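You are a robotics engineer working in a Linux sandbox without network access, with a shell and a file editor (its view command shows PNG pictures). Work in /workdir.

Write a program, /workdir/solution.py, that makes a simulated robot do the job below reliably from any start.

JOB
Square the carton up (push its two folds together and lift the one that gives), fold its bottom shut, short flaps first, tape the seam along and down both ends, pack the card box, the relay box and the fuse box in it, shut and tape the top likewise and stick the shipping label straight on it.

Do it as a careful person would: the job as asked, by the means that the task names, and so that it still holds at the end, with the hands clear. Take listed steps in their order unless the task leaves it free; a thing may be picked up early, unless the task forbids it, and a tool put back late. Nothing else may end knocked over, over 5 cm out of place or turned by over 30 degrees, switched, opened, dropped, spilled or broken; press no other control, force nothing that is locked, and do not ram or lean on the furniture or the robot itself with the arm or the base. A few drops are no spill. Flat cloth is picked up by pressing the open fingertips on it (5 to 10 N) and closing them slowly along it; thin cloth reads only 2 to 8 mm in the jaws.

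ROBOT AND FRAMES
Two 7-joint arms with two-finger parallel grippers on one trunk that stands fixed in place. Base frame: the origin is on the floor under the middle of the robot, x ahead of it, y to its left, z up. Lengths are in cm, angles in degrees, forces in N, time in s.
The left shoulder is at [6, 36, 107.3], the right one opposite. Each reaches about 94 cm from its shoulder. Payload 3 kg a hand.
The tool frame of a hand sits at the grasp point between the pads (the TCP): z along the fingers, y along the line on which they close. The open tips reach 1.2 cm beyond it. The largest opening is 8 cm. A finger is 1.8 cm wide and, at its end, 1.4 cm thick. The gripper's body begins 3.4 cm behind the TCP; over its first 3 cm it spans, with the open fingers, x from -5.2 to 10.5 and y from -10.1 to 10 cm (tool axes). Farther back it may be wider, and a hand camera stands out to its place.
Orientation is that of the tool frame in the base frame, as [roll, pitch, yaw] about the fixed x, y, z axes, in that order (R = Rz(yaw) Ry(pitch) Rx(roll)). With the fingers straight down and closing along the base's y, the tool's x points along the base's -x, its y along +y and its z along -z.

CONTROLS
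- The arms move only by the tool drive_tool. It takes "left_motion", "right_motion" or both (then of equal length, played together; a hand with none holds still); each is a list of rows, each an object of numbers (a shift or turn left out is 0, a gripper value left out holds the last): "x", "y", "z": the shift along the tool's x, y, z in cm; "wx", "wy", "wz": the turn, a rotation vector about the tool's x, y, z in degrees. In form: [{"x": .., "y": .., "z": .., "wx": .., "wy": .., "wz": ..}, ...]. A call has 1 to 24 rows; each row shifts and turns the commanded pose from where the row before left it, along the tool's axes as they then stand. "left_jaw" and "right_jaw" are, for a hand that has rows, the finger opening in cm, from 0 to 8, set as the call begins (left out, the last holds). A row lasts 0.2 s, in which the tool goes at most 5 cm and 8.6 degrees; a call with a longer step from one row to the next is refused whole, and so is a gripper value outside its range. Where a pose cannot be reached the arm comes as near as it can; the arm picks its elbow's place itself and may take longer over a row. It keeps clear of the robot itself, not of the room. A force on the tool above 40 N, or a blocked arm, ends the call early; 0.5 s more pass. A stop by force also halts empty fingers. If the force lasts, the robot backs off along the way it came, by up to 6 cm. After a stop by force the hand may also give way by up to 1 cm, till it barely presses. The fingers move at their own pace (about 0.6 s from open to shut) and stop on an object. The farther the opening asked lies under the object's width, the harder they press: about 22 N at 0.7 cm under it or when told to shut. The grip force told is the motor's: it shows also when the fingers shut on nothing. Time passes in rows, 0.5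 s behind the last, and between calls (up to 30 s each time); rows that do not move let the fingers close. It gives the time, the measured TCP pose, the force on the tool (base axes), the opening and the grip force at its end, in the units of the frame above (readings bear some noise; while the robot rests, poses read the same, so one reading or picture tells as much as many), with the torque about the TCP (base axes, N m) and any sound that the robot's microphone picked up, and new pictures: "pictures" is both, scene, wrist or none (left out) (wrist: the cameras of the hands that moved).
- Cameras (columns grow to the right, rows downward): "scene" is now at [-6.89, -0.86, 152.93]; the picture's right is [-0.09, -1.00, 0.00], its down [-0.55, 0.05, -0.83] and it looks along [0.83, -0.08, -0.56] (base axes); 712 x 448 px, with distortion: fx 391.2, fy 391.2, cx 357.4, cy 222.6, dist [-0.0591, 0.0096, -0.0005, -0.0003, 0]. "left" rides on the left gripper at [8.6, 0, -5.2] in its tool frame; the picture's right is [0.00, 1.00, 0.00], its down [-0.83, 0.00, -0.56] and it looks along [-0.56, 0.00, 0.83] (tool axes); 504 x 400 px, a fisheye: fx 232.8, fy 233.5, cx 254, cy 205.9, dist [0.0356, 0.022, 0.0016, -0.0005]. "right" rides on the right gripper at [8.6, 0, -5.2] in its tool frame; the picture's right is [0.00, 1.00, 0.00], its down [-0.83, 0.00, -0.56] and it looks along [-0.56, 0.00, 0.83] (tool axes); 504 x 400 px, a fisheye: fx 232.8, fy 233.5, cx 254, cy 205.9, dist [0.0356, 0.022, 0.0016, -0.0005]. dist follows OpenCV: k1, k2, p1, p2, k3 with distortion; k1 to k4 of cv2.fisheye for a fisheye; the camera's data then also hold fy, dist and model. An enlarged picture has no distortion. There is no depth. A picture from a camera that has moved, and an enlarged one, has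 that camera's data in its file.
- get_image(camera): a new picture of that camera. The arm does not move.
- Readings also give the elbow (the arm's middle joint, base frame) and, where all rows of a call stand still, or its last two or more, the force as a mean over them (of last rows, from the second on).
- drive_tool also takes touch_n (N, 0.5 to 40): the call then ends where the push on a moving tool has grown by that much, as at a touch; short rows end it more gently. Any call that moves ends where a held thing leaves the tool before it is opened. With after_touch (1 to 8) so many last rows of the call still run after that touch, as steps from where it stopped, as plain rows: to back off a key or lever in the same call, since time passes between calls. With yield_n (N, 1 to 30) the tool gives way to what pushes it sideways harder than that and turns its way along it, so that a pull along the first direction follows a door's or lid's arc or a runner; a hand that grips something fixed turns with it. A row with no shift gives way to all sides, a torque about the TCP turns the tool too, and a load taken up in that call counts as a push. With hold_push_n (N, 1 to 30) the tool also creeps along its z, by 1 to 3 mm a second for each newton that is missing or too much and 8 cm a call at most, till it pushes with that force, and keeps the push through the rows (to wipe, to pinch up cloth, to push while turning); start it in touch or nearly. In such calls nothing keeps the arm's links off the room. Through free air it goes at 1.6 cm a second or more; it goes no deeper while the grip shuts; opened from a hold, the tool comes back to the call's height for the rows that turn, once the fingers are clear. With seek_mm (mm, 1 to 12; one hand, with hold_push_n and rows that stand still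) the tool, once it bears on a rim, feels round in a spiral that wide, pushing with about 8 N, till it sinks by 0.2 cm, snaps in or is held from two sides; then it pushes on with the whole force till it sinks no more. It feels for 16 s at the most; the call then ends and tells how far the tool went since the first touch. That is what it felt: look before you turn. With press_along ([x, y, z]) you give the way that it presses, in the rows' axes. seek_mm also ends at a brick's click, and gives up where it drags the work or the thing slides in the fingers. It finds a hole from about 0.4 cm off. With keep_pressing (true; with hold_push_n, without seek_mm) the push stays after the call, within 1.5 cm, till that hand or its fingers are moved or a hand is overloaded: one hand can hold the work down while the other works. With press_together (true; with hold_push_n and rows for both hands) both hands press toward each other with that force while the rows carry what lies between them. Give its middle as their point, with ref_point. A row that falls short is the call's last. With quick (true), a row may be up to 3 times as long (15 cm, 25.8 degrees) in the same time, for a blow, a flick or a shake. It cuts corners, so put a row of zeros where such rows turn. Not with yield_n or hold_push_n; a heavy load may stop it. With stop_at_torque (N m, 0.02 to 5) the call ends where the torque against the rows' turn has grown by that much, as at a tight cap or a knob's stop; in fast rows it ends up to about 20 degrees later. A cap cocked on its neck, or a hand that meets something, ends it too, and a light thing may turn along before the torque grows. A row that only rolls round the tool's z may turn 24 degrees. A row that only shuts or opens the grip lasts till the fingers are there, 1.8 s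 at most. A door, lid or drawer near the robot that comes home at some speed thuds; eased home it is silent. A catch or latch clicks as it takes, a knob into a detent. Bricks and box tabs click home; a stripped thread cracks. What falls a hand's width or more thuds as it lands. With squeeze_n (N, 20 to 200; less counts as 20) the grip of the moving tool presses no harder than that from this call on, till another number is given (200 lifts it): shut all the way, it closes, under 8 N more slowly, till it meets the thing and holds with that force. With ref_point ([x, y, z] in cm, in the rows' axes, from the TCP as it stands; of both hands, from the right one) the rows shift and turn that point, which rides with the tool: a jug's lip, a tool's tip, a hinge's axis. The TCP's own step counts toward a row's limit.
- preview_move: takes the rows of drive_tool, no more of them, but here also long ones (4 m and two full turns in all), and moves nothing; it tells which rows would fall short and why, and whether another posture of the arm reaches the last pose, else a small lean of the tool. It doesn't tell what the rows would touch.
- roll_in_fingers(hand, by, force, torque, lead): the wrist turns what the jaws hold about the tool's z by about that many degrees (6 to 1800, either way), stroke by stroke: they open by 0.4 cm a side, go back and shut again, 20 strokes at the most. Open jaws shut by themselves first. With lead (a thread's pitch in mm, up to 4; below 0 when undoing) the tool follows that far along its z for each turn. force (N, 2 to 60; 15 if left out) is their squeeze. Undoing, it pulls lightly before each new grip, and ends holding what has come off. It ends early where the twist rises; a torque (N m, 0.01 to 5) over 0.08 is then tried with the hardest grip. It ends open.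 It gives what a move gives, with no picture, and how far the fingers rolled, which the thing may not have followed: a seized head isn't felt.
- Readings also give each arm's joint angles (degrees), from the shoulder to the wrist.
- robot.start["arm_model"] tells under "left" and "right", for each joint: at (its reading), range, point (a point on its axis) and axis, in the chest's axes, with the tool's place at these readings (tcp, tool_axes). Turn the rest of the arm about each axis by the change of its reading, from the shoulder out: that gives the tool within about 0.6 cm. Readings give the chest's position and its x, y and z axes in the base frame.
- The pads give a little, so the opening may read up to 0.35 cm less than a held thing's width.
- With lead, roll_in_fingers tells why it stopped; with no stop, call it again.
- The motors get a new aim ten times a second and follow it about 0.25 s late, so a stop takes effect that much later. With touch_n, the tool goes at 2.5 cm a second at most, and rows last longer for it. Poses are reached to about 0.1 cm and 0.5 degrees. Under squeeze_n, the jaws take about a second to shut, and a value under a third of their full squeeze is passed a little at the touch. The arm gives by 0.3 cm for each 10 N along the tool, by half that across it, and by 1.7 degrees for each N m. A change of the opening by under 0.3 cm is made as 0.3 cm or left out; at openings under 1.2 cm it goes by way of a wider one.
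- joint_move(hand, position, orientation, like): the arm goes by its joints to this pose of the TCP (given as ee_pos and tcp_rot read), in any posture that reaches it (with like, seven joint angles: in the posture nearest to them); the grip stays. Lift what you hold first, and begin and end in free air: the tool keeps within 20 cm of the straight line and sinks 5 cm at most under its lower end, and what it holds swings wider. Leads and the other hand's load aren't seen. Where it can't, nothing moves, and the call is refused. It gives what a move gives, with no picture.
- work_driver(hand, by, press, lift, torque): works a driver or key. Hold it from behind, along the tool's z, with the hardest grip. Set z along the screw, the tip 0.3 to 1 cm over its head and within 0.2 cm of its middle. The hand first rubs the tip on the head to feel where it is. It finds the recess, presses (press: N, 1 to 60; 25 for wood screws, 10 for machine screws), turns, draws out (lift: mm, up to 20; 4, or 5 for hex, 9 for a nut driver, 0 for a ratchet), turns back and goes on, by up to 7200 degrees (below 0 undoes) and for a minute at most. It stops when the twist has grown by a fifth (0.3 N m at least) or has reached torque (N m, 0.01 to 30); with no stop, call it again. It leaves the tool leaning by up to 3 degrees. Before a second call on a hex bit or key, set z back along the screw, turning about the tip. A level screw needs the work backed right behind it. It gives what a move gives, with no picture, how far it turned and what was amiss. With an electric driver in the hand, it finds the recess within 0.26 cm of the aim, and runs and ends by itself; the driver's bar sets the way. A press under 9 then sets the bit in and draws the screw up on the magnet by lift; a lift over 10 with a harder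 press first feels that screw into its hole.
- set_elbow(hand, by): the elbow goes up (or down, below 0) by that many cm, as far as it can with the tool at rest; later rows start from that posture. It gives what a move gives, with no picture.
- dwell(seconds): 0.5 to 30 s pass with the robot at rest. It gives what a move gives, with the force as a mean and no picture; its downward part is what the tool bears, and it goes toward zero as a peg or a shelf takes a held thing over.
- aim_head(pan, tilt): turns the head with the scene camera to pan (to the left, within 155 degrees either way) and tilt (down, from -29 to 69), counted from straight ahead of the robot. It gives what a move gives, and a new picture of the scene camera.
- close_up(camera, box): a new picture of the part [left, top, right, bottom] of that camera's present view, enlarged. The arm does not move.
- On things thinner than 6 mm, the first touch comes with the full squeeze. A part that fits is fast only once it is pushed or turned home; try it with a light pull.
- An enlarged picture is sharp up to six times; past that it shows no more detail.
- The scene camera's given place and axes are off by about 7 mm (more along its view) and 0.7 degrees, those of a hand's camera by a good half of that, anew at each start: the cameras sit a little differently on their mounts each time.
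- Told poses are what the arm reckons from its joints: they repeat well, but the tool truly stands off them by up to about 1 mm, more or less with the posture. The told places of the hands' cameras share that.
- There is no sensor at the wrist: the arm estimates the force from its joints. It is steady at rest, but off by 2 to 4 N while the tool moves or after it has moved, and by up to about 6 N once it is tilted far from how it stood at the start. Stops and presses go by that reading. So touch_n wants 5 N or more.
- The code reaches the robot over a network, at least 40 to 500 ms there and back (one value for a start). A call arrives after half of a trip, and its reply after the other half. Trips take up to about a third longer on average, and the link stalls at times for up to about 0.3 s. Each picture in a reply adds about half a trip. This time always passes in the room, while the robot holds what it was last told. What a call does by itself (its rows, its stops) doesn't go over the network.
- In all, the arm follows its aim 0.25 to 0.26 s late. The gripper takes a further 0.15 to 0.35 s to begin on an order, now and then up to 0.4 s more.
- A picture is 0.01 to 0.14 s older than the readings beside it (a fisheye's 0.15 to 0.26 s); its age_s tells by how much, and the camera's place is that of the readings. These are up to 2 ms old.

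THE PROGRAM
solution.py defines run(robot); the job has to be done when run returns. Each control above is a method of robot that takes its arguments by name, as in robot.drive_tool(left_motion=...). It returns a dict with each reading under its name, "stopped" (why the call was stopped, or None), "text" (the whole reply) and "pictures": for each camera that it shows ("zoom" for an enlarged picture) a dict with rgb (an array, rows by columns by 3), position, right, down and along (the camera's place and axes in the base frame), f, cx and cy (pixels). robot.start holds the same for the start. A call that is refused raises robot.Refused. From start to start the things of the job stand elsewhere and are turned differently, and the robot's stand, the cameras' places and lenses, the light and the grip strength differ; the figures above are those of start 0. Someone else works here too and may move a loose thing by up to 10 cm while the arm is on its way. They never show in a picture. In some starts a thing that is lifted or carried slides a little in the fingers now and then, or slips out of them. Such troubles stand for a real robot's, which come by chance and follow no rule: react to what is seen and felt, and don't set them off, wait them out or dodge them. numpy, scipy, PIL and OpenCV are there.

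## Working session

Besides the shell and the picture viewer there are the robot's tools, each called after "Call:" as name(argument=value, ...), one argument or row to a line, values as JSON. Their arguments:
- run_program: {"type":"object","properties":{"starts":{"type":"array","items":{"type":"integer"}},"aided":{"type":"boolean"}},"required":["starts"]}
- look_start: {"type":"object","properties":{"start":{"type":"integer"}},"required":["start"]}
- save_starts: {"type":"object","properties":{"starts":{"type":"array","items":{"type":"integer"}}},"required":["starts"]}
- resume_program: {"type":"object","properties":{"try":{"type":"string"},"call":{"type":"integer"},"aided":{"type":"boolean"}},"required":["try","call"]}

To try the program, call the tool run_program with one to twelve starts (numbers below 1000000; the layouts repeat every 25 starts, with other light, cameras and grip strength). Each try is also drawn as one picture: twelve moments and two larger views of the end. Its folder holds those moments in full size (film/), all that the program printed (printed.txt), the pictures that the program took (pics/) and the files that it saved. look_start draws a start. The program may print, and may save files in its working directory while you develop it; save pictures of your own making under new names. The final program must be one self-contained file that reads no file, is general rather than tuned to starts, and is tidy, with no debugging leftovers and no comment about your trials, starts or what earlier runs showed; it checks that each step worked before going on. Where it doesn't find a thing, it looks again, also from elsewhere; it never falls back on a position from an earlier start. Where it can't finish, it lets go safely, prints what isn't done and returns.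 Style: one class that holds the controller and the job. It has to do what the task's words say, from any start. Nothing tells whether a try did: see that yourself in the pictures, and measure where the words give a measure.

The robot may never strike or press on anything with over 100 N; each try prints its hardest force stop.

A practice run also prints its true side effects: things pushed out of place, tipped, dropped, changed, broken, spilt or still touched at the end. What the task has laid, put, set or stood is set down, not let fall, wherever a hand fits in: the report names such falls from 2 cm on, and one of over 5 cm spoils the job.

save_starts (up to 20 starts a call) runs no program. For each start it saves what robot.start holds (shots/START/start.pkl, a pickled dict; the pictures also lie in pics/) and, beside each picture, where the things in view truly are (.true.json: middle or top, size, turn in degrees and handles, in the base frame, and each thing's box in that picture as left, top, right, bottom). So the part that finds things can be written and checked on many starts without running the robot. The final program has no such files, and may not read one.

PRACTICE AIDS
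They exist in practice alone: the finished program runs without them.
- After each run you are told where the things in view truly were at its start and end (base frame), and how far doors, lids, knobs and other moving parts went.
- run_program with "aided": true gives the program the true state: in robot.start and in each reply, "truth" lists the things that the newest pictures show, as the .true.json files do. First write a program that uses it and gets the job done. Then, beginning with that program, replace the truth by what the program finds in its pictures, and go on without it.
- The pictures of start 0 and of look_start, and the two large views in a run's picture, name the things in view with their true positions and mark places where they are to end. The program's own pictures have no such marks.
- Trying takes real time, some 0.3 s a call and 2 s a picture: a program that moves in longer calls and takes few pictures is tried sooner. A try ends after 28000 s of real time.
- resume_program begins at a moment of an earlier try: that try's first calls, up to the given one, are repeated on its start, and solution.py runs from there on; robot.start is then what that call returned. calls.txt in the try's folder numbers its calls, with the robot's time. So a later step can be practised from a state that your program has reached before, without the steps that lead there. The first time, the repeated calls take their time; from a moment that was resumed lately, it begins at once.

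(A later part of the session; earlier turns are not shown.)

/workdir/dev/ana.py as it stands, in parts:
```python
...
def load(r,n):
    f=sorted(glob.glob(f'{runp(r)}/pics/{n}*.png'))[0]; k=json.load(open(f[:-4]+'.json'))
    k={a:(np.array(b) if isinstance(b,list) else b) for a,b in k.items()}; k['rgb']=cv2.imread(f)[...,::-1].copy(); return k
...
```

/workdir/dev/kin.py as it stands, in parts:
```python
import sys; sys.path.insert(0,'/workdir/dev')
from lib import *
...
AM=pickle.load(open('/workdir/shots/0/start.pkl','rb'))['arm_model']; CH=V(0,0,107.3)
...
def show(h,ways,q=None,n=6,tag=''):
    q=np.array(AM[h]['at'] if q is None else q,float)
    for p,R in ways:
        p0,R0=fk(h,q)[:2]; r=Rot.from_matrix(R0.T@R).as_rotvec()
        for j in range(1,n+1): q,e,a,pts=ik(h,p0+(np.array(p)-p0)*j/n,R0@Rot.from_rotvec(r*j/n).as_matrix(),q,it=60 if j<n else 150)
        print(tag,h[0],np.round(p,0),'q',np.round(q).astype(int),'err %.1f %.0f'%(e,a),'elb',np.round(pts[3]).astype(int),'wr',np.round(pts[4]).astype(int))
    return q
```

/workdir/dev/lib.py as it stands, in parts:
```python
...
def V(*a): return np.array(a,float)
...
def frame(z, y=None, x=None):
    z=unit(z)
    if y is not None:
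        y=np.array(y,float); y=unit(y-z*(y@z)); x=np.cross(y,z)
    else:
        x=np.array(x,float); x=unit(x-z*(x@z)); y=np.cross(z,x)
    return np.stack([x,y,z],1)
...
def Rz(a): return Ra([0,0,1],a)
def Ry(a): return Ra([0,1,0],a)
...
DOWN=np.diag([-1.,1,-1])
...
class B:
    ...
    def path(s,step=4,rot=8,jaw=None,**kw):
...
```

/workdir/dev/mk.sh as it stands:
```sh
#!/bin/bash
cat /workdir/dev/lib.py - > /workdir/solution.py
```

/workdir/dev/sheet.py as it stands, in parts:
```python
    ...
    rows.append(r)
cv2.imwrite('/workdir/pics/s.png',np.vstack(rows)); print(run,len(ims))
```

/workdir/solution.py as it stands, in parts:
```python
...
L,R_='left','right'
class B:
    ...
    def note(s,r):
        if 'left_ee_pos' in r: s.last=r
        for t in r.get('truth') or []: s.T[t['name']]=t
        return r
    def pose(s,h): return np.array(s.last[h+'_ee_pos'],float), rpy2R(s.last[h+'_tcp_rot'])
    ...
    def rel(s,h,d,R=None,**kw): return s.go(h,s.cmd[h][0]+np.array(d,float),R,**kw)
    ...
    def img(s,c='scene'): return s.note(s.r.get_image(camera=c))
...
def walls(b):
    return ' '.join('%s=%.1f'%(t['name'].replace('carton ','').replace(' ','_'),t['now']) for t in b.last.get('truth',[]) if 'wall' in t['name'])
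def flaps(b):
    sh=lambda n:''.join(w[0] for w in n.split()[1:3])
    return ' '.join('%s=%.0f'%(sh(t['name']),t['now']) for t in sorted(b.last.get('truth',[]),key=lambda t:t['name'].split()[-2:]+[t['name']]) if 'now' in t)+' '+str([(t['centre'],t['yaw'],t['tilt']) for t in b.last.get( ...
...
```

View /workdir/start0/pics/000_scene.png

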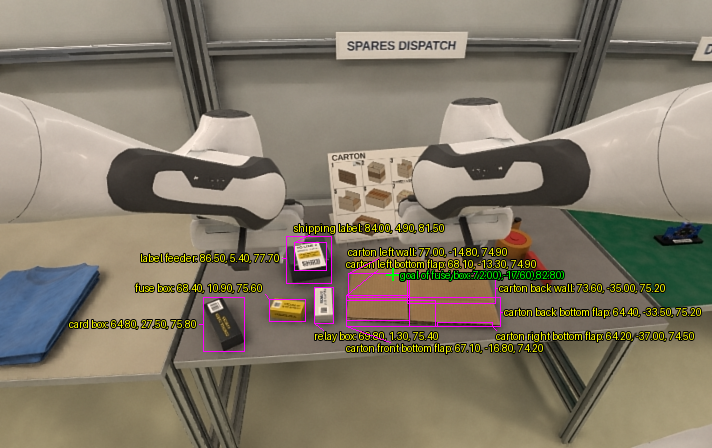

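```bash
cd /workdir; python3 - <<'E'
import json,glob
for s in (10,0):
    seen=set()
    for f in sorted(glob.glob(f'shots/{s}/pics/*.true.json')):
        d=json.load(open(f))
        for t in (d if isinstance(d,list) else d.get('things',d)):
            if t['name'] in seen: continue
            seen.add(t['name']); print({k:v for k,v in t.items() if k!='box'})
    print()
E
cat runs/011_start10/calls.txt | cut -c1-200 | tail -20; tail -30 runs/011_start10/printed.txt | cut -c1-250
```

```text
{'name': 'carton', 'centre': [73.8, -13.5, 74.2], 'size': [24.0, 10.1, 0.4], 'yaw': -90.0, 'tilt': 0, 'foot_top_z': [74.0, 74.3]}
{'name': 'card box', 'centre': [68.3, 5.0, 75.8], 'size': [15.0, 5.4, 3.6], 'yaw': 4.0, 'tilt': 0, 'foot_top_z': [74.0, 77.6]}
{'name': 'carton inside', 'top': [69.3, -13.5, 82.8], 'size': [22.8, 15.8], 'yaw': -90.0}
{'name': 'relay box', 'centre': [65.6, 23.7, 75.4], 'size': [10.5, 4.8, 2.8], 'yaw': 89.0, 'tilt': 0, 'foot_top_z': [74.0, 76.8]}
{'name': 'fuse box', 'centre': [79.4, 20.5, 75.6], 'size': [8.5, 4.2, 3.2], 'yaw': 2.0, 'tilt': 0, 'foot_top_z': [74.0, 77.2]}
{'name': 'shipping label', 'centre': [86.8, 11.0, 81.5], 'size': [7.6, 11.4, 0.0], 'yaw': -90.0, 'tilt': 0, 'foot_top_z': [81.4, 81.6]}
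{'name': 'carton back bottom flap', 'centre': [64.4, -30.5, 75.2], 'handles': [[60.9, -34.4, 75.2]], 'moves': 'turns', 'axis': [0.0, -1.0, 0.0], 'pivot': [68.7, -30.5, 75.2], 'now': 0.0, 'shut_open': [90.0, 0.0]}
{'name': 'carton right bottom flap', 'centre': [64.8, -34.0, 74.5], 'handles': [[61.3, -31.3, 74.4]], 'moves': 'turns', 'axis': [0.0, 1.0, -0.03], 'pivot': [69.1, -34.0, 74.5], 'now': -0.0, 'shut_open': [90.0, 0.0]}
{'name': 'carton back wall', 'centre': [73.8, -30.5, 75.2], 'moves': 'turns', 'axis': [-1.0, 0.0, 0.0], 'pivot': [73.8, -42.5, 75.0], 'now': 178.0, 'shut_open': [90.0, 0.0]}
{'name': 'carton front bottom flap', 'centre': [64.4, -13.5, 74.2], 'handles': [[60.9, -9.6, 74.2]], 'moves': 'turns', 'axis': [0.0, 1.0, 0.0], 'pivot': [68.7, -13.5, 74.2], 'now': 0.0, 'shut_open': [90.0, 0.0]}
{'name': 'carton left bottom flap', 'centre': [64.8, -10.0, 74.9], 'handles': [[61.3, -12.7, 75.0]], 'moves': 'turns', 'axis': [0.0, -1.0, 0.03], 'pivot': [69.1, -10.0, 74.9], 'now': 0.0, 'shut_open': [90.0, 0.0]}
{'name': 'carton left wall', 'centre': [73.8, -10.0, 74.9], 'moves': 'turns', 'axis': [-1.0, 0.0, 0.0], 'pivot': [73.8, -18.5, 75.0], 'now': 2.0, 'shut_open': [90.0, 0.0]}
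{'name': 'carton back top flap', 'centre': [83.2, -30.5, 75.2], 'handles': [[86.7, -30.5, 75.2]], 'moves': 'turns', 'axis': [0.0, 1.0, 0.0], 'pivot': [78.9, -30.5, 75.2], 'now': 0.0, 'shut_open': [90.0, 0.0]}
{'name': 'carton front top flap', 'centre': [83.2, -13.5, 74.2], 'handles': [[86.7, -13.5, 74.2]], 'moves': 'turns', 'axis': [0.0, -1.0, 0.0], 'pivot': [78.9, -13.5, 74.2], 'now': 0.0, 'shut_open': [90.0, 0.0]}
{'name': 'carton left top flap', 'centre': [82.8, -10.0, 74.9], 'handles': [[86.3, -10.0, 74.9]], 'moves': 'turns', 'axis': [0.0, 1.0, -0.03], 'pivot': [78.5, -10.0, 74.9], 'now': 0.0, 'shut_open': [90.0, 0.0]}
{'name': 'red tape gun', 'centre': [75.7, -55.6, 76.9], 'size': [30.7, 12.5, 5.8], 'yaw': 10.0, 'tilt': 0, 'foot_top_z': [74.0, 79.8], 'handles': [[66.8, -58.9, 76.9]]}

{'name': 'card box', 'centre': [64.8, 27.5, 75.8], 'size': [15.0, 5.4, 3.6], 'yaw': 29.0, 'tilt': 0, 'foot_top_z': [74.0, 77.6]}
{'name': 'carton inside', 'top': [72.0, -17.6, 82.8], 'size': [22.8, 15.8], 'yaw': -99.0}
{'name': 'relay box', 'centre': [69.8, 1.3, 75.4], 'size': [10.5, 4.8, 2.8], 'yaw': -180.0, 'tilt': 0, 'foot_top_z': [74.0, 76.8]}
{'name': 'fuse box', 'centre': [68.4, 10.9, 75.6], 'size': [8.5, 4.2, 3.2], 'yaw': 76.0, 'tilt': 0, 'foot_top_z': [74.0, 77.2]}
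{'name': 'shipping label', 'centre': [84.0, 4.9, 81.5], 'size': [7.6, 11.4, 0.0], 'yaw': -79.0, 'tilt': 0, 'foot_top_z': [81.4, 81.6]}
{'name': 'carton back bottom flap', 'centre': [64.4, -33.5, 75.2], 'handles': [[60.3, -36.8, 75.2]], 'moves': 'turns', 'axis': [-0.16, -0.99, 0.0], 'pivot': [68.6, -34.2, 75.2], 'now': 0.0, 'shut_open': [90.0, 0.0]}
{'name': 'carton front bottom flap', 'centre': [67.1, -16.8, 74.2], 'handles': [[64.3, -12.3, 74.2]], 'moves': 'turns', 'axis': [0.16, 0.99, 0.0], 'pivot': [71.4, -17.5, 74.2], 'now': 0.0, 'shut_open': [90.0, 0.0]}
{'name': 'carton right bottom flap', 'centre': [64.2, -37.0, 74.5], 'handles': [[61.2, -33.8, 74.4]], 'moves': 'turns', 'axis': [0.16, 0.99, -0.03], 'pivot': [68.4, -37.7, 74.5], 'now': -0.0, 'shut_open': [90.0, 0.0]}
{'name': 'carton left bottom flap', 'centre': [68.1, -13.3, 74.9], 'handles': [[64.2, -15.5, 75.0]], 'moves': 'turns', 'axis': [-0.16, -0.99, 0.03], 'pivot': [72.4, -14.1, 74.9], 'now': 0.0, 'shut_open': [90.0, 0.0]}
{'name': 'carton back wall', 'centre': [73.6, -35.0, 75.2], 'moves': 'turns', 'axis': [-0.99, 0.16, 0.0], 'pivot': [71.7, -46.9, 75.0], 'now': 178.0, 'shut_open': [90.0, 0.0]}
{'name': 'carton left wall', 'centre': [77.0, -14.8, 74.9], 'moves': 'turns', 'axis': [-0.99, 0.16, 0.0], 'pivot': [75.6, -23.2, 75.0], 'now': 2.0, 'shut_open': [90.0, 0.0]}
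{'name': 'label feeder', 'centre': [86.5, 5.4, 77.7], 'size': [12.0, 11.8, 7.5], 'yaw': -79.0, 'tilt': 0, 'foot_top_z': [74.0, 81.5]}

22 33.7 s drive_tool
23 35.0 s drive_tool
24 36.2 s drive_tool
25 37.9 s drive_tool
26 39.5 s drive_tool
27 41.5 s drive_tool
28 43.0 s drive_tool
29 44.5 s drive_tool
30 46.4 s drive_tool
31 48.3 s drive_tool
32 50.2 s drive_tool
33 52.0 s drive_tool
34 53.9 s drive_tool
35 55.8 s drive_tool
36 57.6 s drive_tool
37 59.2 s drive_tool
38 60.8 s drive_tool
39 62.0 s drive_tool
40 73.0 s dwell
41 73.2 s get_image
left_wall=3.4 back_wall=176.6 [ 71.94 -42.1   76.38]
22 [72.06 -0.05 75.34] [ 72.04 -42.26  81.28] [ 0.9 10.6 -2. ] [ 0.3 -8.3 -0.9] left_wall=16.4 right_wall=16.4 back_wall=163.6
30 [72.05 -0.13 75.34] [ 71.99 -41.27  83.3 ] [ 1.   9.5 -1.7] [ 0.4 -7.5 -0.1] left_wall=27.9 right_wall=27.9 back_wall=152.1
45 [72.06 -0.05 75.34] [ 72.05 -38.76  86.82] [ 1.8 10.3 -2.1] [ -1.1 -10.4   4.5] left_wall=42.6 right_wall=42.6 back_wall=137.4
60 [72.06  0.06 75.44] [ 72.07 -35.41  89.59] [ 1.8 10.8 -2. ] [ -1.2 -10.1  11.4] left_wall=58.0 right_wall=58.0 back_wall=122.0
75 [72.08  0.2  75.49] [ 72.07 -31.23  91.56] [0.7 8.7 1.4] [-3.2 -7.  13.8] left_wall=74.7 right_wall=74.7 back_wall=105.3
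90 [72.31  0.68 75.52] [ 72.09 -26.9   92.38] [ 0.3 17.7  1.7] [-0.5 -9.1 14.6] left_wall=91.4 right_wall=91.4 back_wall=88.6
105 [72.06 -0.06 75.5 ] [ 71.97 -22.26  91.05] [1.6 6.5 2.7] [ 1.3 -5.4  0.5] left_wall=127.3 right_wall=127.3 back_wall=52.7
120 [72.38  0.64 75.61] [ 72.17 -19.68  89.63] [ 1.6 19.9 -3.1] [  0.  -33.8  -0.1] right_wall=135.0 left_wall=135.0 back_wall=45.0
105 [72.03 -0.06 75.51] [ 71.95 -22.04  91.17] [2.  5.9 2. ] [ 0.9  1.  -0.4] left_wall=121.2 right_wall=121.2 back_wall=58.8
90 [71.99 -0.1  75.51] [ 72.07 -26.28  92.56] [2.5 6.1 2.7] [ 1.1  4.2 18. ] left_wall=100.5 right_wall=100.5 back_wall=79.5
75 [71.92 -0.11 75.51] [ 72.18 -31.03  92.76] [3.1 5.  2.4] [-2.6 -2.3 35.5] left_wall=84.4 right_wall=84.4 back_wall=95.6
STOP stopped in row 2 (right hand): the force on the tool passed its limit at 52 N (the readings are from after the stop); the commanded pose is now the measured one
   > stops so far: 1, the hardest at 52 N
   > stopped in row 2 (right hand): the force on the tool passed its limit at 52 N (the readings are from after the stop); the commanded pose is now the measured one
60 [71.97 -0.13 75.51] [ 72.32 -31.67  92.72] [2.3 2.7 1.3] [-0.3 -0.7  4. ] left_wall=79.7 right_wall=79.7 back_wall=100.3
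dwell [71.98 -0.13 75.52] [ 72.31 -31.62  92.73] [2.3 1.6 2.1] [0.  0.2 3.5] left_wall=79.8 right_wall=79.8 back_wall=100.2
```

View /workdir/runs/011_start10/film.png

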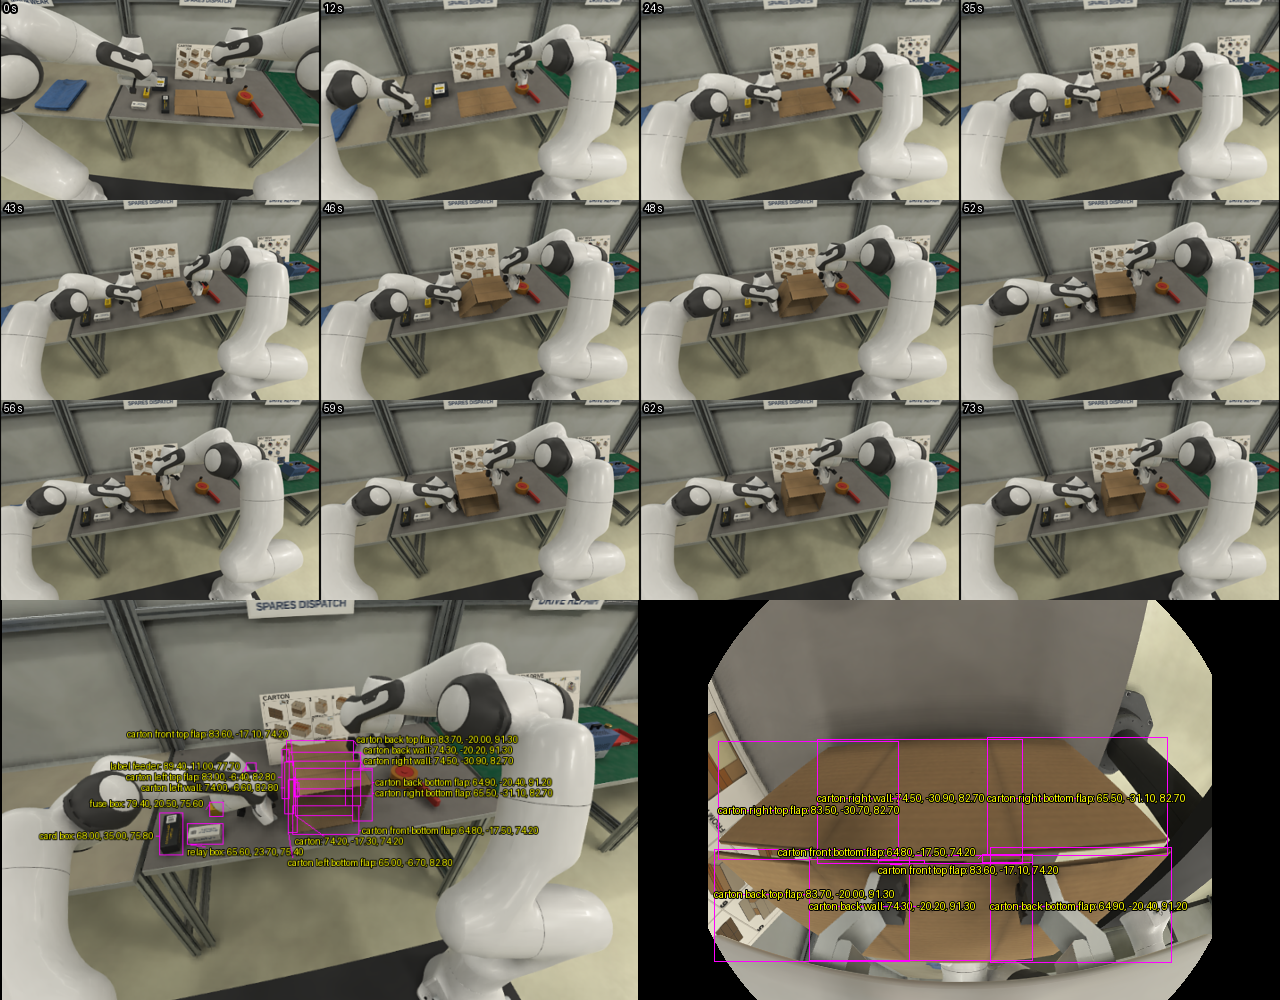

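```bash
cd /workdir; cat runs/011_start10/printed.txt | head -30 | cut -c1-200; ls runs/011_start10; sed -n '/^def run/,$p' runs/011_start10/solution.py 2>/dev/null; sed -n '/^def run/,$p' runs/008_start10/solution.py 2>/dev/null
dev/mk.sh <<'E'
def run(robot):
    b=B(robot); b.v=True
    print(b.pose(L),b.pose(R_),b.last['left_joint angles'],b.last['right_joint angles'])
    b.img(); print(walls(b))
    b.rel(R_,[0,0,10],step=2,pictures='scene'); print(walls(b))
    for i in range(3):
        b.note(robot.dwell(seconds=3)); b.img(); print(walls(b))
    b.rel(L,[0,5,3],step=2,pictures='scene'); print(flaps(b))
E
```

```text
left_wall=3.4 back_wall=176.6 [ 71.94 -42.1   76.38]
22 [72.06 -0.05 75.34] [ 72.04 -42.26  81.28] [ 0.9 10.6 -2. ] [ 0.3 -8.3 -0.9] left_wall=16.4 right_wall=16.4 back_wall=163.6
30 [72.05 -0.13 75.34] [ 71.99 -41.27  83.3 ] [ 1.   9.5 -1.7] [ 0.4 -7.5 -0.1] left_wall=27.9 right_wall=27.9 back_wall=152.1
45 [72.06 -0.05 75.34] [ 72.05 -38.76  86.82] [ 1.8 10.3 -2.1] [ -1.1 -10.4   4.5] left_wall=42.6 right_wall=42.6 back_wall=137.4
60 [72.06  0.06 75.44] [ 72.07 -35.41  89.59] [ 1.8 10.8 -2. ] [ -1.2 -10.1  11.4] left_wall=58.0 right_wall=58.0 back_wall=122.0
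75 [72.08  0.2  75.49] [ 72.07 -31.23  91.56] [0.7 8.7 1.4] [-3.2 -7.  13.8] left_wall=74.7 right_wall=74.7 back_wall=105.3
90 [72.31  0.68 75.52] [ 72.09 -26.9   92.38] [ 0.3 17.7  1.7] [-0.5 -9.1 14.6] left_wall=91.4 right_wall=91.4 back_wall=88.6
105 [72.06 -0.06 75.5 ] [ 71.97 -22.26  91.05] [1.6 6.5 2.7] [ 1.3 -5.4  0.5] left_wall=127.3 right_wall=127.3 back_wall=52.7
120 [72.38  0.64 75.61] [ 72.17 -19.68  89.63] [ 1.6 19.9 -3.1] [  0.  -33.8  -0.1] right_wall=135.0 left_wall=135.0 back_wall=45.0
105 [72.03 -0.06 75.51] [ 71.95 -22.04  91.17] [2.  5.9 2. ] [ 0.9  1.  -0.4] left_wall=121.2 right_wall=121.2 back_wall=58.8
90 [71.99 -0.1  75.51] [ 72.07 -26.28  92.56] [2.5 6.1 2.7] [ 1.1  4.2 18. ] left_wall=100.5 right_wall=100.5 back_wall=79.5
75 [71.92 -0.11 75.51] [ 72.18 -31.03  92.76] [3.1 5.  2.4] [-2.6 -2.3 35.5] left_wall=84.4 right_wall=84.4 back_wall=95.6
STOP stopped in row 2 (right hand): the force on the tool passed its limit at 52 N (the readings are from after the stop); the commanded pose is now the measured one
   > stops so far: 1, the hardest at 52 N
   > stopped in row 2 (right hand): the force on the tool passed its limit at 52 N (the readings are from after the stop); the commanded pose is now the measured one
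60 [71.97 -0.13 75.51] [ 72.32 -31.67  92.72] [2.3 2.7 1.3] [-0.3 -0.7  4. ] left_wall=79.7 right_wall=79.7 back_wall=100.3
dwell [71.98 -0.13 75.52] [ 72.31 -31.62  92.73] [2.3 1.6 2.1] [0.  0.2 3.5] left_wall=79.8 right_wall=79.8 back_wall=100.2
calls.txt
film
film.png
pics
printed.txt
solution.py
def run(robot):
    b=B(robot); b.v=False; X=72
    print(walls(b),b.pose(R_)[0])
    def rp(th,dn):
        t=math.radians(th); return edgepose(-25.5-17*math.cos(t)-.35*math.sin(t),74.35+17*math.sin(t)-.35*math.cos(t)-dn,8,-1,X)
    b.cmd[L]=edgepose(-1.5,74.3,8,1,X); b.cmd[R_]=(b.cmd[R_][0]+V(0,1.1,0),b.cmd[R_][1])
    def show(s): print(s,b.pose(L)[0],b.pose(R_)[0],b.F(L),b.F(R_),walls(b))
    th0=14
    for th,dn,tl in ((22,0,8),(30,.2,8),(45,.6,8),(60,1,15),(75,1,28),(90,1,28),(105,1,28),(120,1,28)):
        b.path(right=[rp((th+th0)/2,dn),rp(th,dn)],left=[edgepose(-1.5,74.3+.015*tl,tl,1,X)],step=1.5,pictures='both'); show(th); th0=th
    for th in (105,90,75,60):
        b.path(right=[rp(th,1)],step=1.5,pictures='both'); show(th)
    b.note(robot.dwell(seconds=10)); b.img('right'); show('dwell')
def run(robot):
    b=B(robot); b.v=False
    b.head(-12,42)
    Rg=Rz(4)@DOWN
    b.path(left=[([68.3,5,90],Rg),([68.3,5,76.4],Rg)],right=[([72,-45,90],Rz(90)@DOWN)],jaw={L:8,R_:5})
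    b.grip(L,5); b.path(left=[([68.3,5,85],Rg),([68,35,85],Rg),([68,35,76.5],Rg)]); b.grip(L,8); b.rel(L,[0,0,10]); 
    X=72
    b.path(left=[edgepose(0,84,0,1,X)],jaw={L:5})
    print('n',robot._n)
    for tl,zl,tr,zr,who in ((8,74.3,8,75.05,R_),(0,74.1,0,74.1,L)):
        print('CONFIG',tl,tr)
        b.path(left=[edgepose(0,76,tl,1,X),edgepose(0,zl,tl,1,X),edgepose(-1.5,zl,tl,1,X)],right=[edgepose(-44,76,tr,-1,X),edgepose(-44,zr,tr,-1,X),edgepose(-42.7,zr,tr,-1,X)],step=1.5)
        for i in range(14):
            f=-b.F(R_)[1]
            print(b.pose(L)[0],b.pose(R_)[0],b.F(L),b.F(R_),walls(b))
            if f>27 or b.last['stopped']: break
            b.rel(R_,[0,.25,0],step=.3,pictures='wrist')
        for dz in (.2,.3,.5,1,1):
            b.rel(who,[0,0.03*(1 if who==R_ else -1),dz],step=.3,pictures='wrist'); print(dz,b.pose(L)[0],b.pose(R_)[0],b.F(L),b.F(R_),walls(b))
            if b.last['stopped']: break
        b.rel(who,[0,0,-3],step=.5)
        b.path(left=[edgepose(0,zl,tl,1,X),edgepose(0,78,tl,1,X)],right=[edgepose(-44,zr,tr,-1,X),edgepose(-44,78,tr,-1,X)],step=1)
```

Call:
resume_program(
  try="011_start10",
  call=35,
  aided=true,
)

```text
start 10: the program ran to its end; ended at 72 s after 9 calls; force stops 0; side effects: sp label is still touched; picture: runs/017_start10/film.png
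truly, at the start (base frame, cm): carton middle [73.8, -13.5, 74.2], turned -90.0 degrees; card box middle [68.3, 5.0, 75.8], turned 4.0 degrees; carton inside top [69.3, -13.5, 82.8], turned -90.0 degrees; relay box middle [65.6, 23.7, 75.4], turned 89.0 degrees; fuse box middle [79.4, 20.5, 75.6], turned 2.0 degrees; shipping label middle [86.8, 11.0, 81.5], turned -90.0 degrees; carton back bottom flap middle [64.4, -30.5, 75.2], turned to 0.0 degrees (shut 90.0, open 0.0); carton right bottom flap middle [64.8, -34.0, 74.5], turned to -0.0 degrees (shut 90.0, open 0.0); carton back wall middle [73.8, -30.5, 75.2], turned to 178.0 degrees (shut 90.0, open 0.0); carton front bottom flap middle [64.4, -13.5, 74.2], turned to 0.0 degrees (shut 90.0, open 0.0); carton left bottom flap middle [64.8, -10.0, 74.9], turned to 0.0 degrees (shut 90.0, open 0.0); carton left wall middle [73.8, -10.0, 74.9], turned to 2.0 degrees (shut 90.0, open 0.0); carton back top flap middle [83.2, -30.5, 75.2], turned to 0.0 degrees (shut 90.0, open 0.0); carton front top flap middle [83.2, -13.5, 74.2], turned to 0.0 degrees (shut 90.0, open 0.0); carton left top flap middle [82.8, -10.0, 74.9], turned to 0.0 degrees (shut 90.0, open 0.0); red tape gun middle [75.7, -55.6, 76.9], turned 10.0 degrees
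truly, at the end (base frame, cm): carton middle [74.9, -17.3, 74.2], turned -83.0 degrees; card box middle [68.0, 35.0, 75.8], turned 4.0 degrees; relay box middle [65.6, 23.7, 75.4], turned 89.0 degrees; fuse box middle [79.4, 20.5, 75.6], turned 2.0 degrees; shipping label middle [86.8, 11.2, 81.5], turned -91.0 degrees; carton back wall middle [75.4, -21.0, 91.1], turned to 102.7 degrees (shut 90.0, open 0.0); carton back bottom flap middle [66.0, -22.2, 91.0], turned to 1.5 degrees (shut 90.0, open 0.0); carton left wall middle [73.6, -7.1, 82.7], turned to 77.3 degrees (shut 90.0, open 0.0); carton left bottom flap middle [64.7, -8.1, 82.7], turned to -1.3 degrees (shut 90.0, open 0.0); carton left top flap middle [82.5, -6.0, 82.7], turned to 0.0 degrees (shut 90.0, open 0.0); carton back top flap middle [84.7, -19.8, 91.1], turned to 0.1 degrees (shut 90.0, open 0.0); label feeder middle [89.4, 11.1, 77.7], turned -91.0 degrees; carton right wall middle [76.6, -31.2, 82.6], turned to 77.3 degrees (shut 90.0, open 0.0); carton right bottom flap middle [67.7, -32.3, 82.6], turned to 0.1 degrees (shut 90.0, open 0.0); carton front bottom flap middle [65.6, -18.5, 74.3], turned to 1.1 degrees (shut 90.0, open 0.0); carton front top flap middle [84.2, -16.2, 74.3], turned to 1.1 degrees (shut 90.0, open 0.0)
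truly, parts that move: carton back bottom flap turns from 90 (shut) to 0 (open) degrees: 0 at the start, 0 to 3.4 on the way, 1.5 at the end; carton right bottom flap turns from 90 (shut) to 0 (open) degrees: -0 at the start, -0 to 0.1 on the way, 0.1 at the end; carton back wall turns from 90 (shut) to 0 (open) degrees: 178 at the start, 45 to 178 on the way, 102.7 at the end; carton front bottom flap turns from 90 (shut) to 0 (open) degrees: 0 at the start, 0 to 1.1 on the way, 1.1 at the end; carton left bottom flap turns from 90 (shut) to 0 (open) degrees: 0 at the start, -1.3 to 0 on the way, -1.3 at the end; carton left wall turns from 90 (shut) to 0 (open) degrees: 2 at the start, 2 to 135 on the way, 77.3 at the end; carton back top flap turns from 90 (shut) to 0 (open) degrees: 0 at the start, 0 to 0.1 on the way, 0.1 at the end; carton front top flap turns from 90 (shut) to 0 (open) degrees: 0 at the start, 0 to 1.1 on the way, 1.1 at the end
(array([72.41,  0.63, 75.62]), array([[ 0.01,  1.  ,  0.01],
       [ 0.84, -0.  , -0.54],
       [-0.54,  0.01, -0.84]])) (array([ 72.17, -19.7 ,  89.62]), array([[ 0.  , -1.  ,  0.  ],
       [-0.99, -0.  ,  0.14],
       [-0.14, -0.  , -0.99]])) [-6.4, 68.1, 39.3, 82.0, -8.1, 29.4, -74.9] [-3.3, 35.1, 18.1, 97.5, -3.4, 47.0, -76.3]
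right_wall=135.0 left_wall=135.0 back_wall=45.0
#3 r at [ 71.94 -18.09  99.59] err [-0.23  1.61 -0.03] 1.1 F [ 0.1  0.1 -1.1] M [-0.01, -0.22, -0.05] w 5.0 0.1
   > the left wrist leant on something, up to 32 N
   > hardest press of base, trunk or arm so far: 31 N
back_wall=100.6 left_wall=79.4 right_wall=79.4
back_wall=102.7 left_wall=77.3 right_wall=77.3
back_wall=102.7 left_wall=77.3 right_wall=77.3
back_wall=102.7 left_wall=77.3 right_wall=77.3
#10 l at [71.92  4.27 78.87] err [-0.49 -1.36  0.25] 4.8 F [ 2.5 -8.1 -0.2] M [0.29, 0.03, -0.72] w 5.0 0.1
bw=103 bb=2 fb=1 lb=-1 rb=0 lw=77 rw=77 bt=0 ft=1 lt=0 [([74.9, -17.3, 74.2], -83.0, 0)]
```

```bash
cd /workdir; python3 - <<'E'
import sys; sys.path.insert(0,'dev')
from kin import *
print(AM['left']['range'],AM['right']['range'])
def sq(h,c,rho,half=12.2):
    s=1 if h==L else -1
    R=Ry(rho)@frame([0,-s,0],x=[0,0,1])   # rho=0 camera up ; rho=-90 camera toward robot
    return V(*c)+V(0,s*(half+1.2),0),R
for yc in (-10,-22):
  for h in (L,R_):
    s=1 if h==L else -1
    q=show(h,[(V(60,yc+s*25,100),Rz(-s*90)@DOWN),sq(h,(64,yc,95),0),sq(h,(64,yc,85),-90),sq(h,(64,yc,93),-90),sq(h,(64,yc,93),0),sq(h,(64,yc,88),0),sq(h,(64,yc,93),90),sq(h,(64,yc,88),90)])
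    print()
E
```

```text
[[-164.0, 164.0], [-99.0, 99.0], [-164.0, 164.0], [6.0, 174.0], [-164.0, 164.0], [-33.0, 179.0], [-209.0, 119.0]] [[-164.0, 164.0], [-99.0, 99.0], [-164.0, 164.0], [6.0, 174.0], [-164.0, 164.0], [-33.0, 179.0], [-209.0, 119.0]]
 l [ 60.  15. 100.] q [ 17  10   4 117  -1  53 -68] err 0.0 0 elb [ 19  31 137] wr [ 52  18 121]
 l [64.  3. 95.] q [ -23   91   67   62 -155  -33 -115] err 8.6 23 elb [ 38  41 103] wr [72 26 91]
 l [64.  3. 85.] q [ -17   99   68   46 -159  -33 -209] err 12.0 31 elb [38 38 99] wr [73 28 86]
 l [64.  3. 93.] q [ -23   96   72   59 -163  -33 -203] err 8.8 23 elb [ 38  41 101] wr [72 26 90]
 l [64.  3. 93.] q [ -22   93   66   60 -154  -33 -117] err 9.1 24 elb [ 38  41 102] wr [72 26 89]
 l [64.  3. 88.] q [ -19   97   62   52 -152  -33 -121] err 10.7 28 elb [38 39 99] wr [71 27 83]
 l [64.  3. 93.] q [ -22   93   66   60 -154  -33  -27] err 9.1 24 elb [ 38  41 102] wr [72 26 89]
 l [64.  3. 88.] q [ -19   97   62   52 -152  -33  -31] err 10.7 28 elb [38 39 99] wr [71 27 83]

 r [ 60. -35. 100.] q [  6   3  -5 125   0  51 -89] err 0.0 0 elb [ 16 -36 138] wr [ 51 -35 121]
 r [ 64. -23.  95.] q [ -3  34  -6 110  85  98  35] err 0.0 0 elb [ 31 -38 129] wr [ 59 -44 102]
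 r [ 64. -23.  85.] q [ -9  48   0 104  82  94 -62] err 0.0 0 elb [ 35 -40 123] wr [ 60 -44  93]
 r [ 64. -23.  93.] q [-12  37   4 109  81  93 -56] err 0.0 0 elb [ 31 -41 128] wr [ 59 -44 100]
 r [ 64. -23.  93.] q [-12  37   4 109  81  93  34] err 0.0 0 elb [ 31 -41 128] wr [ 59 -44 100]
 r [ 64. -23.  88.] q [-13  44   5 106  80  92  30] err 0.0 0 elb [ 33 -42 125] wr [ 60 -44  96]
 r [ 64. -23.  93.] q [  4  38 -15 109  89 102 119] err 0.0 4 elb [ 32 -36 127] wr [ 59 -44 100]
 r [ 64. -23.  88.] q [  3  44 -14 106  89 102 119] err 0.0 1 elb [ 34 -36 124] wr [ 60 -44  96]

 l [ 60.   3. 100.] q [ 21  19  11 105  -4  57 -56] err 0.0 0 elb [ 22  28 135] wr [ 53   8 121]
 l [64. -9. 95.] q [  -2   92   61   43 -145  -33 -116] err 8.4 22 elb [ 38  30 102] wr [72 14 91]
 l [64. -9. 85.] q [   4   99   50   32 -129  -33 -209] err 9.6 30 elb [36 28 97] wr [70 15 83]
 l [64. -9. 93.] q [  -1   96   65   39 -150  -33 -204] err 8.7 24 elb [ 37  29 100] wr [72 14 89]
 l [64. -9. 93.] q [  -1   94   58   40 -141  -33 -118] err 9.0 24 elb [ 37  29 101] wr [71 14 89]
 l [64. -9. 88.] q [   3   96   45   36 -126  -33 -125] err 10.6 30 elb [36 28 98] wr [70 15 83]
 l [64. -9. 93.] q [  -1   94   58   40 -141  -33  -28] err 9.0 24 elb [ 37  29 101] wr [71 14 89]
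 l [64. -9. 88.] q [   3   96   45   36 -126  -33  -35] err 10.5 30 elb [36 28 98] wr [70 15 83]

 r [ 60. -47. 100.] q [   1    5  -13  123    1   52 -103] err 0.0 0 elb [ 17 -38 138] wr [ 51 -45 121]
 r [ 64. -35.  95.] q [   2   42  -28  102   86  116 -209] err 0.2 116 elb [ 33 -39 126] wr [ 59 -56 102]
 r [ 64. -35.  85.] q [ -6  53 -18  96  83 111 -61] err 0.0 0 elb [ 36 -41 120] wr [ 60 -56  93]
 r [ 64. -35.  93.] q [ -9  42 -15 102  80 109 -56] err 0.0 0 elb [ 32 -42 125] wr [ 59 -56 100]
 r [ 64. -35.  93.] q [ -9  42 -14 102  79 109  34] err 0.0 0 elb [ 32 -42 126] wr [ 59 -56 100]
 r [ 64. -35.  88.] q [-12  48 -10  99  78 106  31] err 0.0 0 elb [ 34 -44 123] wr [ 59 -56  96]
 r [ 64. -35.  93.] q [  7  47 -33 102  89 119 119] err 0.0 4 elb [ 34 -37 124] wr [ 59 -56 100]
 r [ 64. -35.  88.] q [  4  52 -30  98  89 117 119] err 0.0 1 elb [ 36 -38 121] wr [ 60 -56  96]
```

```bash
cd /workdir; cat > dev/lay.py <<'E'
import sys; sys.path.insert(0,'/workdir/dev')
from lib import *
import json,glob
def truth(s):
    T={}
    for f in sorted(glob.glob(f'/workdir/shots/{s}/pics/*.true.json')):
        d=json.load(open(f))
        for t in (d if isinstance(d,list) else d.get('things',d)): T[t['name']]=t
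    return T
def rect(c,sz,yaw):
    R=Rz(yaw)[:2,:2]; return np.array([V(*c[:2])+R@V(a*sz[0]/2,b*sz[1]/2) for a,b in((1,1),(1,-1),(-1,-1),(-1,1))])
if __name__=='__main__':
    ims=[]
    for s in range(25):
        T=truth(s); m=np.full((150,290,3),255,np.uint8); px=lambda P:np.int32(np.stack([(50-P[...,1])*2.2,(112-P[...,0])*2.2],-1))
        cv2.line(m,tuple(px(V(54.5,50))),tuple(px(V(54.5,-90))),(200,200,200)); cv2.line(m,tuple(px(V(45,0))),tuple(px(V(110,0))),(200,200,200))
        ci=T.get('carton inside'); yaw=ci['yaw']; ex=Rz(yaw)@V(1,0,0); ey=Rz(yaw)@V(0,1,0); c=V(*ci['top'])+4.5*ey
        cv2.polylines(m,[px(rect(c+8.5*ex,(41,27.4),yaw))],1,(30,90,160),1)
        lf=c-12*ex
        for n,col in (('card box',(0,0,0)),('relay box',(200,100,0)),('fuse box',(0,190,220)),('label feeder',(120,120,120)),('shipping label',(0,200,0)),('red tape gun',(0,0,255))):
            if n in T: cv2.polylines(m,[px(rect(T[n]['centre'],T[n]['size'],T[n]['yaw']))],1,col,1)
        cv2.putText(m,'%d d=%.0f'%(s,np.hypot(lf[0]-6,lf[1]-36)),(2,12),0,.45,(0,0,0),1); m[-1]=0; m[:,-1]=0; ims.append(m)
    cv2.imwrite('/workdir/pics/s.png',np.vstack([np.hstack(ims[i*5:i*5+5]) for i in range(5)]))
E
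python3 dev/lay.py
```

```text
(no output)
```

View /workdir/pics/s.png

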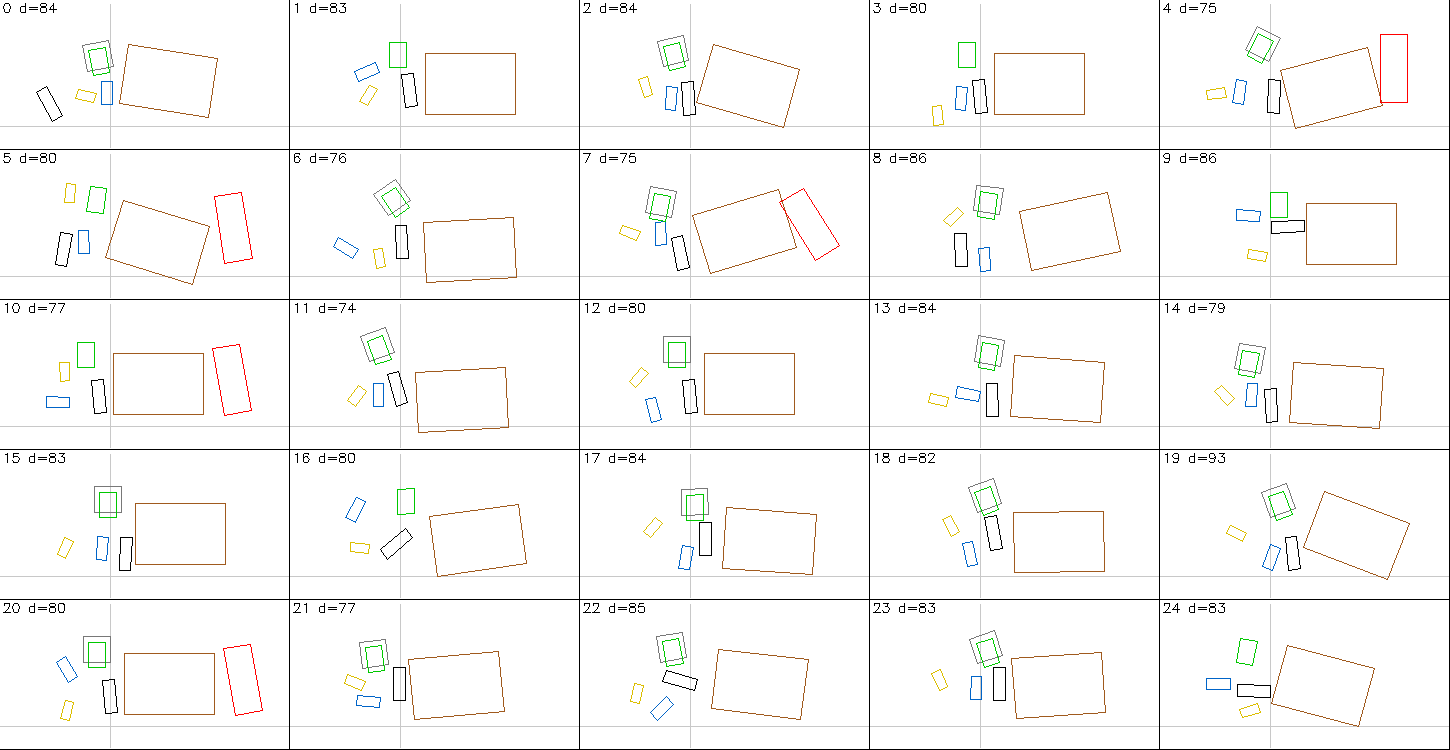

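```bash
cd /workdir; cat >> dev/lib.py <<'E'
def sq(h,c,rho,half,yaw=0,off=V(0,0,0)):
    s=1 if h==L else -1
    R=Rz(yaw)@Ry(rho)@frame([0,-s,0],x=[0,0,1])   # rho=0 camera up ; rho=-90 camera toward robot
    return V(*c)+Rz(yaw)@(V(0,s*(half+1.2),0)+off),R
E
dev/mk.sh <<'E'
def run(robot):
    b=B(robot); b.v=True
    b.path(left=[([66,8,84],None),([60,12,98],DOWN)],right=[([70,-30,104],None),([66,-42,100],DOWN)],jaw={L:7,R_:7})
    c=V(73.2,-19.9,85.2); yw=7
    both=lambda c,rho,half,yaw:dict(left=[sq(L,c,rho,half,yaw)],right=[sq(R_,c,rho,half,yaw)])
    b.path(**both(c+V(0,0,10),-90,17,yw)); b.path(**both(c,-90,16,yw),pictures='scene'); print(flaps(b))
    for half in (13,12.3,12,11.7):
        b.path(**both(c,-90,half,yw),step=.6,pictures='scene'); print(half,flaps(b))
    b.path(**both(c+V(0,0,3),-90,11.7,yw),step=1,pictures='scene'); print(flaps(b))
    c=V(62,-14,96)
    b.path(**both(c,-90,11.7,0),step=2,pictures='scene'); print(flaps(b))
    b.path(**both(c,0,11.7,0),rot=6,pictures='scene'); print(flaps(b))
    for t in b.last['truth']: print(t['name'],t.get('centre'),t.get('pivot'))
E
```

```text
(no output)
```

Call:
resume_program(
  try="017_start10",
  call=9,
  aided=true,
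)

```text
start 10: the program ran to its end; ended at 44 s after 10 calls; force stops 1, the hardest at 55 N; side effects: none; picture: runs/018_start10/film.png
truly, at the start (base frame, cm): carton middle [73.8, -13.5, 74.2], turned -90.0 degrees; card box middle [68.3, 5.0, 75.8], turned 4.0 degrees; carton inside top [69.3, -13.5, 82.8], turned -90.0 degrees; relay box middle [65.6, 23.7, 75.4], turned 89.0 degrees; fuse box middle [79.4, 20.5, 75.6], turned 2.0 degrees; shipping label middle [86.8, 11.0, 81.5], turned -90.0 degrees; carton back bottom flap middle [64.4, -30.5, 75.2], turned to 0.0 degrees (shut 90.0, open 0.0); carton right bottom flap middle [64.8, -34.0, 74.5], turned to -0.0 degrees (shut 90.0, open 0.0); carton back wall middle [73.8, -30.5, 75.2], turned to 178.0 degrees (shut 90.0, open 0.0); carton front bottom flap middle [64.4, -13.5, 74.2], turned to 0.0 degrees (shut 90.0, open 0.0); carton left bottom flap middle [64.8, -10.0, 74.9], turned to 0.0 degrees (shut 90.0, open 0.0); carton left wall middle [73.8, -10.0, 74.9], turned to 2.0 degrees (shut 90.0, open 0.0); carton back top flap middle [83.2, -30.5, 75.2], turned to 0.0 degrees (shut 90.0, open 0.0); carton front top flap middle [83.2, -13.5, 74.2], turned to 0.0 degrees (shut 90.0, open 0.0); carton left top flap middle [82.8, -10.0, 74.9], turned to 0.0 degrees (shut 90.0, open 0.0); red tape gun middle [75.7, -55.6, 76.9], turned 10.0 degrees
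truly, at the end (base frame, cm): carton middle [73.8, -13.4, 74.2], turned -90.0 degrees; card box middle [68.0, 35.0, 75.8], turned 4.0 degrees; carton inside top [69.4, -13.4, 82.8], turned -90.0 degrees; relay box middle [65.6, 23.7, 75.4], turned 89.0 degrees; fuse box middle [79.4, 20.5, 75.6], turned 2.0 degrees; shipping label middle [86.8, 11.0, 81.5], turned -90.0 degrees; carton back bottom flap middle [64.4, -30.4, 75.2], turned to 0.0 degrees (shut 90.0, open 0.0); carton right bottom flap middle [64.8, -33.9, 74.5], turned to -0.0 degrees (shut 90.0, open 0.0); carton left bottom flap middle [64.8, -9.9, 74.9], turned to 0.0 degrees (shut 90.0, open 0.0); carton back wall middle [73.8, -30.4, 75.2], turned to 178.0 degrees (shut 90.0, open 0.0); carton front bottom flap middle [64.4, -13.4, 74.2], turned to 0.0 degrees (shut 90.0, open 0.0); carton left wall middle [73.8, -9.9, 74.9], turned to 2.0 degrees (shut 90.0, open 0.0); carton back top flap middle [83.2, -30.4, 75.2], turned to 0.0 degrees (shut 90.0, open 0.0); carton left top flap middle [82.8, -9.9, 74.9], turned to 0.0 degrees (shut 90.0, open 0.0); carton front top flap middle [83.2, -13.5, 74.2], turned to 0.0 degrees (shut 90.0, open 0.0); label feeder middle [89.4, 11.0, 77.7], turned -90.0 degrees
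truly, parts that move: carton back bottom flap turns from 90 (shut) to 0 (open) degrees: 0 at the start, 0 to 0 on the way, 0 at the end; carton right bottom flap turns from 90 (shut) to 0 (open) degrees: -0 at the start, -0 to -0 on the way, -0 at the end; carton back wall turns from 90 (shut) to 0 (open) degrees: 178 at the start, 178 to 178 on the way, 178 at the end; carton front bottom flap turns from 90 (shut) to 0 (open) degrees: 0 at the start, 0 to 0 on the way, 0 at the end; carton left bottom flap turns from 90 (shut) to 0 (open) degrees: 0 at the start, 0 to 0 on the way, 0 at the end; carton left wall turns from 90 (shut) to 0 (open) degrees: 2 at the start, 2 to 2 on the way, 2 at the end; carton back top flap turns from 90 (shut) to 0 (open) degrees: 0 at the start, 0 to 0 on the way, 0 at the end; carton front top flap turns from 90 (shut) to 0 (open) degrees: 0 at the start, 0 to 0 on the way, 0 at the end
0.18 -0.12  0.27] 1.3 F [ 1.5 -0.8 -1.3] M [0.32, 0.26, 0.2] w 7.0 0.0
12.3 bw=178 bb=0 fb=0 lb=0 rb=-0 lw=2 rw=2 bt=0 lt=0 rt=-0 [([73.8, -13.4, 74.2], -90.0, 0)]
#7 l at [71.53 -6.8  85.16] err [-0.06 -0.   -0.04] 0.3 F [ 3.3 -0.7  0.9] M [0.0, -0.13, -0.13] w 7.0 0.2
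#7 r at [ 74.61 -33.13  85.44] err [-0.2  -0.13  0.24] 1.3 F [ 1.6 -0.9 -0.5] M [0.16, 0.03, 0.44] w 7.0 0.1
12 bw=178 bb=0 fb=0 lb=0 rb=-0 lw=2 rw=2 bt=0 lt=0 rt=-0 [([73.8, -13.4, 74.2], -90.0, 0)]
#8 l at [71.61 -7.12 85.18] err [-0.02 -0.02 -0.02] 0.4 F [3.7 1.3 0.4] M [-0.08, -0.11, -0.16] w 7.0 0.1
#8 r at [ 74.6  -32.76  85.45] err [-0.17 -0.06  0.25] 1.3 F [ 2.  -0.8 -0.3] M [0.13, -0.13, 0.28] w 7.0 0.2
11.7 bw=178 bb=0 fb=0 lb=0 rb=-0 lw=2 rw=2 bt=0 lt=0 rt=-0 [([73.8, -13.4, 74.2], -90.0, 0)]
#9 l at [71.55 -7.12 88.13] err [-0.08 -0.02 -0.07] 0.3 F [5.  0.1 0.9] M [0.08, -0.18, -0.36] w 7.0 0.0
#9 r at [ 74.58 -32.88  88.41] err [-0.19 -0.18  0.21] 1.3 F [ 1.3  0.3 -1.5] M [0.25, 0.08, 0.16] w 7.0 0.0
bw=178 bb=0 fb=0 lb=0 rb=-0 lw=2 rw=2 bt=0 lt=0 rt=-0 [([73.8, -13.4, 74.2], -90.0, 0)]
#10 l at [61.98 -1.15 96.  ] err [-0.02 -0.05  0.  ] 0.3 F [ 5.  -1.4  0.2] M [-0.05, -0.22, -0.23] w 7.0 0.0
#10 r at [ 61.78 -27.42  96.27] err [-0.22 -0.52  0.27] 1.3 F [ 2.4 -0.4 -0.6] M [0.25, 0.0, 0.34] w 7.0 0.2
bw=178 bb=0 fb=0 lb=0 rb=-0 lw=2 rw=2 bt=0 lt=0 rt=-0 [([73.8, -13.4, 74.2], -90.0, 0)]
#11 l at [61.94 -1.17 96.  ] err [-0.06 -0.07  0.  ] 0.1 F [ 4.1 -0.6  0. ] M [-0.09, -0.12, -0.14] w 7.0 0.0
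#11 r at [ 61.7  -27.41  96.31] err [-0.3  -0.51  0.31] 1.6 F [ 1.8  0.4 -0.6] M [0.14, 0.15, 0.4] w 7.0 0.0
bw=178 bb=0 fb=0 lb=0 rb=-0 lw=2 rw=2 bt=0 lt=0 rt=-0 [([73.8, -13.4, 74.2], -90.0, 0)]
carton [73.8, -13.4, 74.2] None
card box [68.0, 35.0, 75.8] None
carton inside None None
relay box [65.6, 23.7, 75.4] None
fuse box [79.4, 20.5, 75.6] None
shipping label [86.8, 11.0, 81.5] None
carton back bottom flap [64.4, -30.4, 75.2] [68.7, -30.4, 75.2]
carton right bottom flap [64.8, -33.9, 74.5] [69.1, -33.9, 74.5]
carton left bottom flap [64.8, -9.9, 74.9] [69.2, -9.9, 74.9]
carton back wall [73.8, -30.4, 75.2] [73.8, -42.4, 75.0]
carton front bottom flap [64.4, -13.4, 74.2] [68.8, -13.4, 74.2]
carton left wall [73.8, -9.9, 74.9] [73.8, -18.4, 75.0]
carton right wall [73.8, -34.0, 74.5] [73.8, -25.4, 74.3]
carton back top flap [83.2, -30.4, 75.2] [78.9, -30.4, 75.2]
carton left top flap [82.8, -9.9, 74.9] [78.5, -9.9, 74.9]
carton right top flap [82.8, -34.0, 74.5] [78.5, -33.9, 74.5]
```

```bash
cd /workdir; tail -4 runs/017_start10/calls.txt; sed -i 's/^    b=B(robot); b.v=True/    b=B(robot); b.v=False/' solution.py; sed -i 's/print(half,flaps(b))/print(half,b.F(L),b.F(R_),flaps(b))/; s/^    for t in b.last\[.truth.\]: print(t\[.name.\].*$/    print(b.pose(L)[0],b.pose(R_)[0])/' solution.py; tail -3 solution.py
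```

```text
41 66.4 s get_image
42 70.2 s dwell
43 70.4 s get_image
44 71.9 s drive_tool
    b.path(**both(c,-90,11.7,0),step=2,pictures='scene'); print(flaps(b))
    b.path(**both(c,0,11.7,0),rot=6,pictures='scene'); print(flaps(b))
    print(b.pose(L)[0],b.pose(R_)[0])
```

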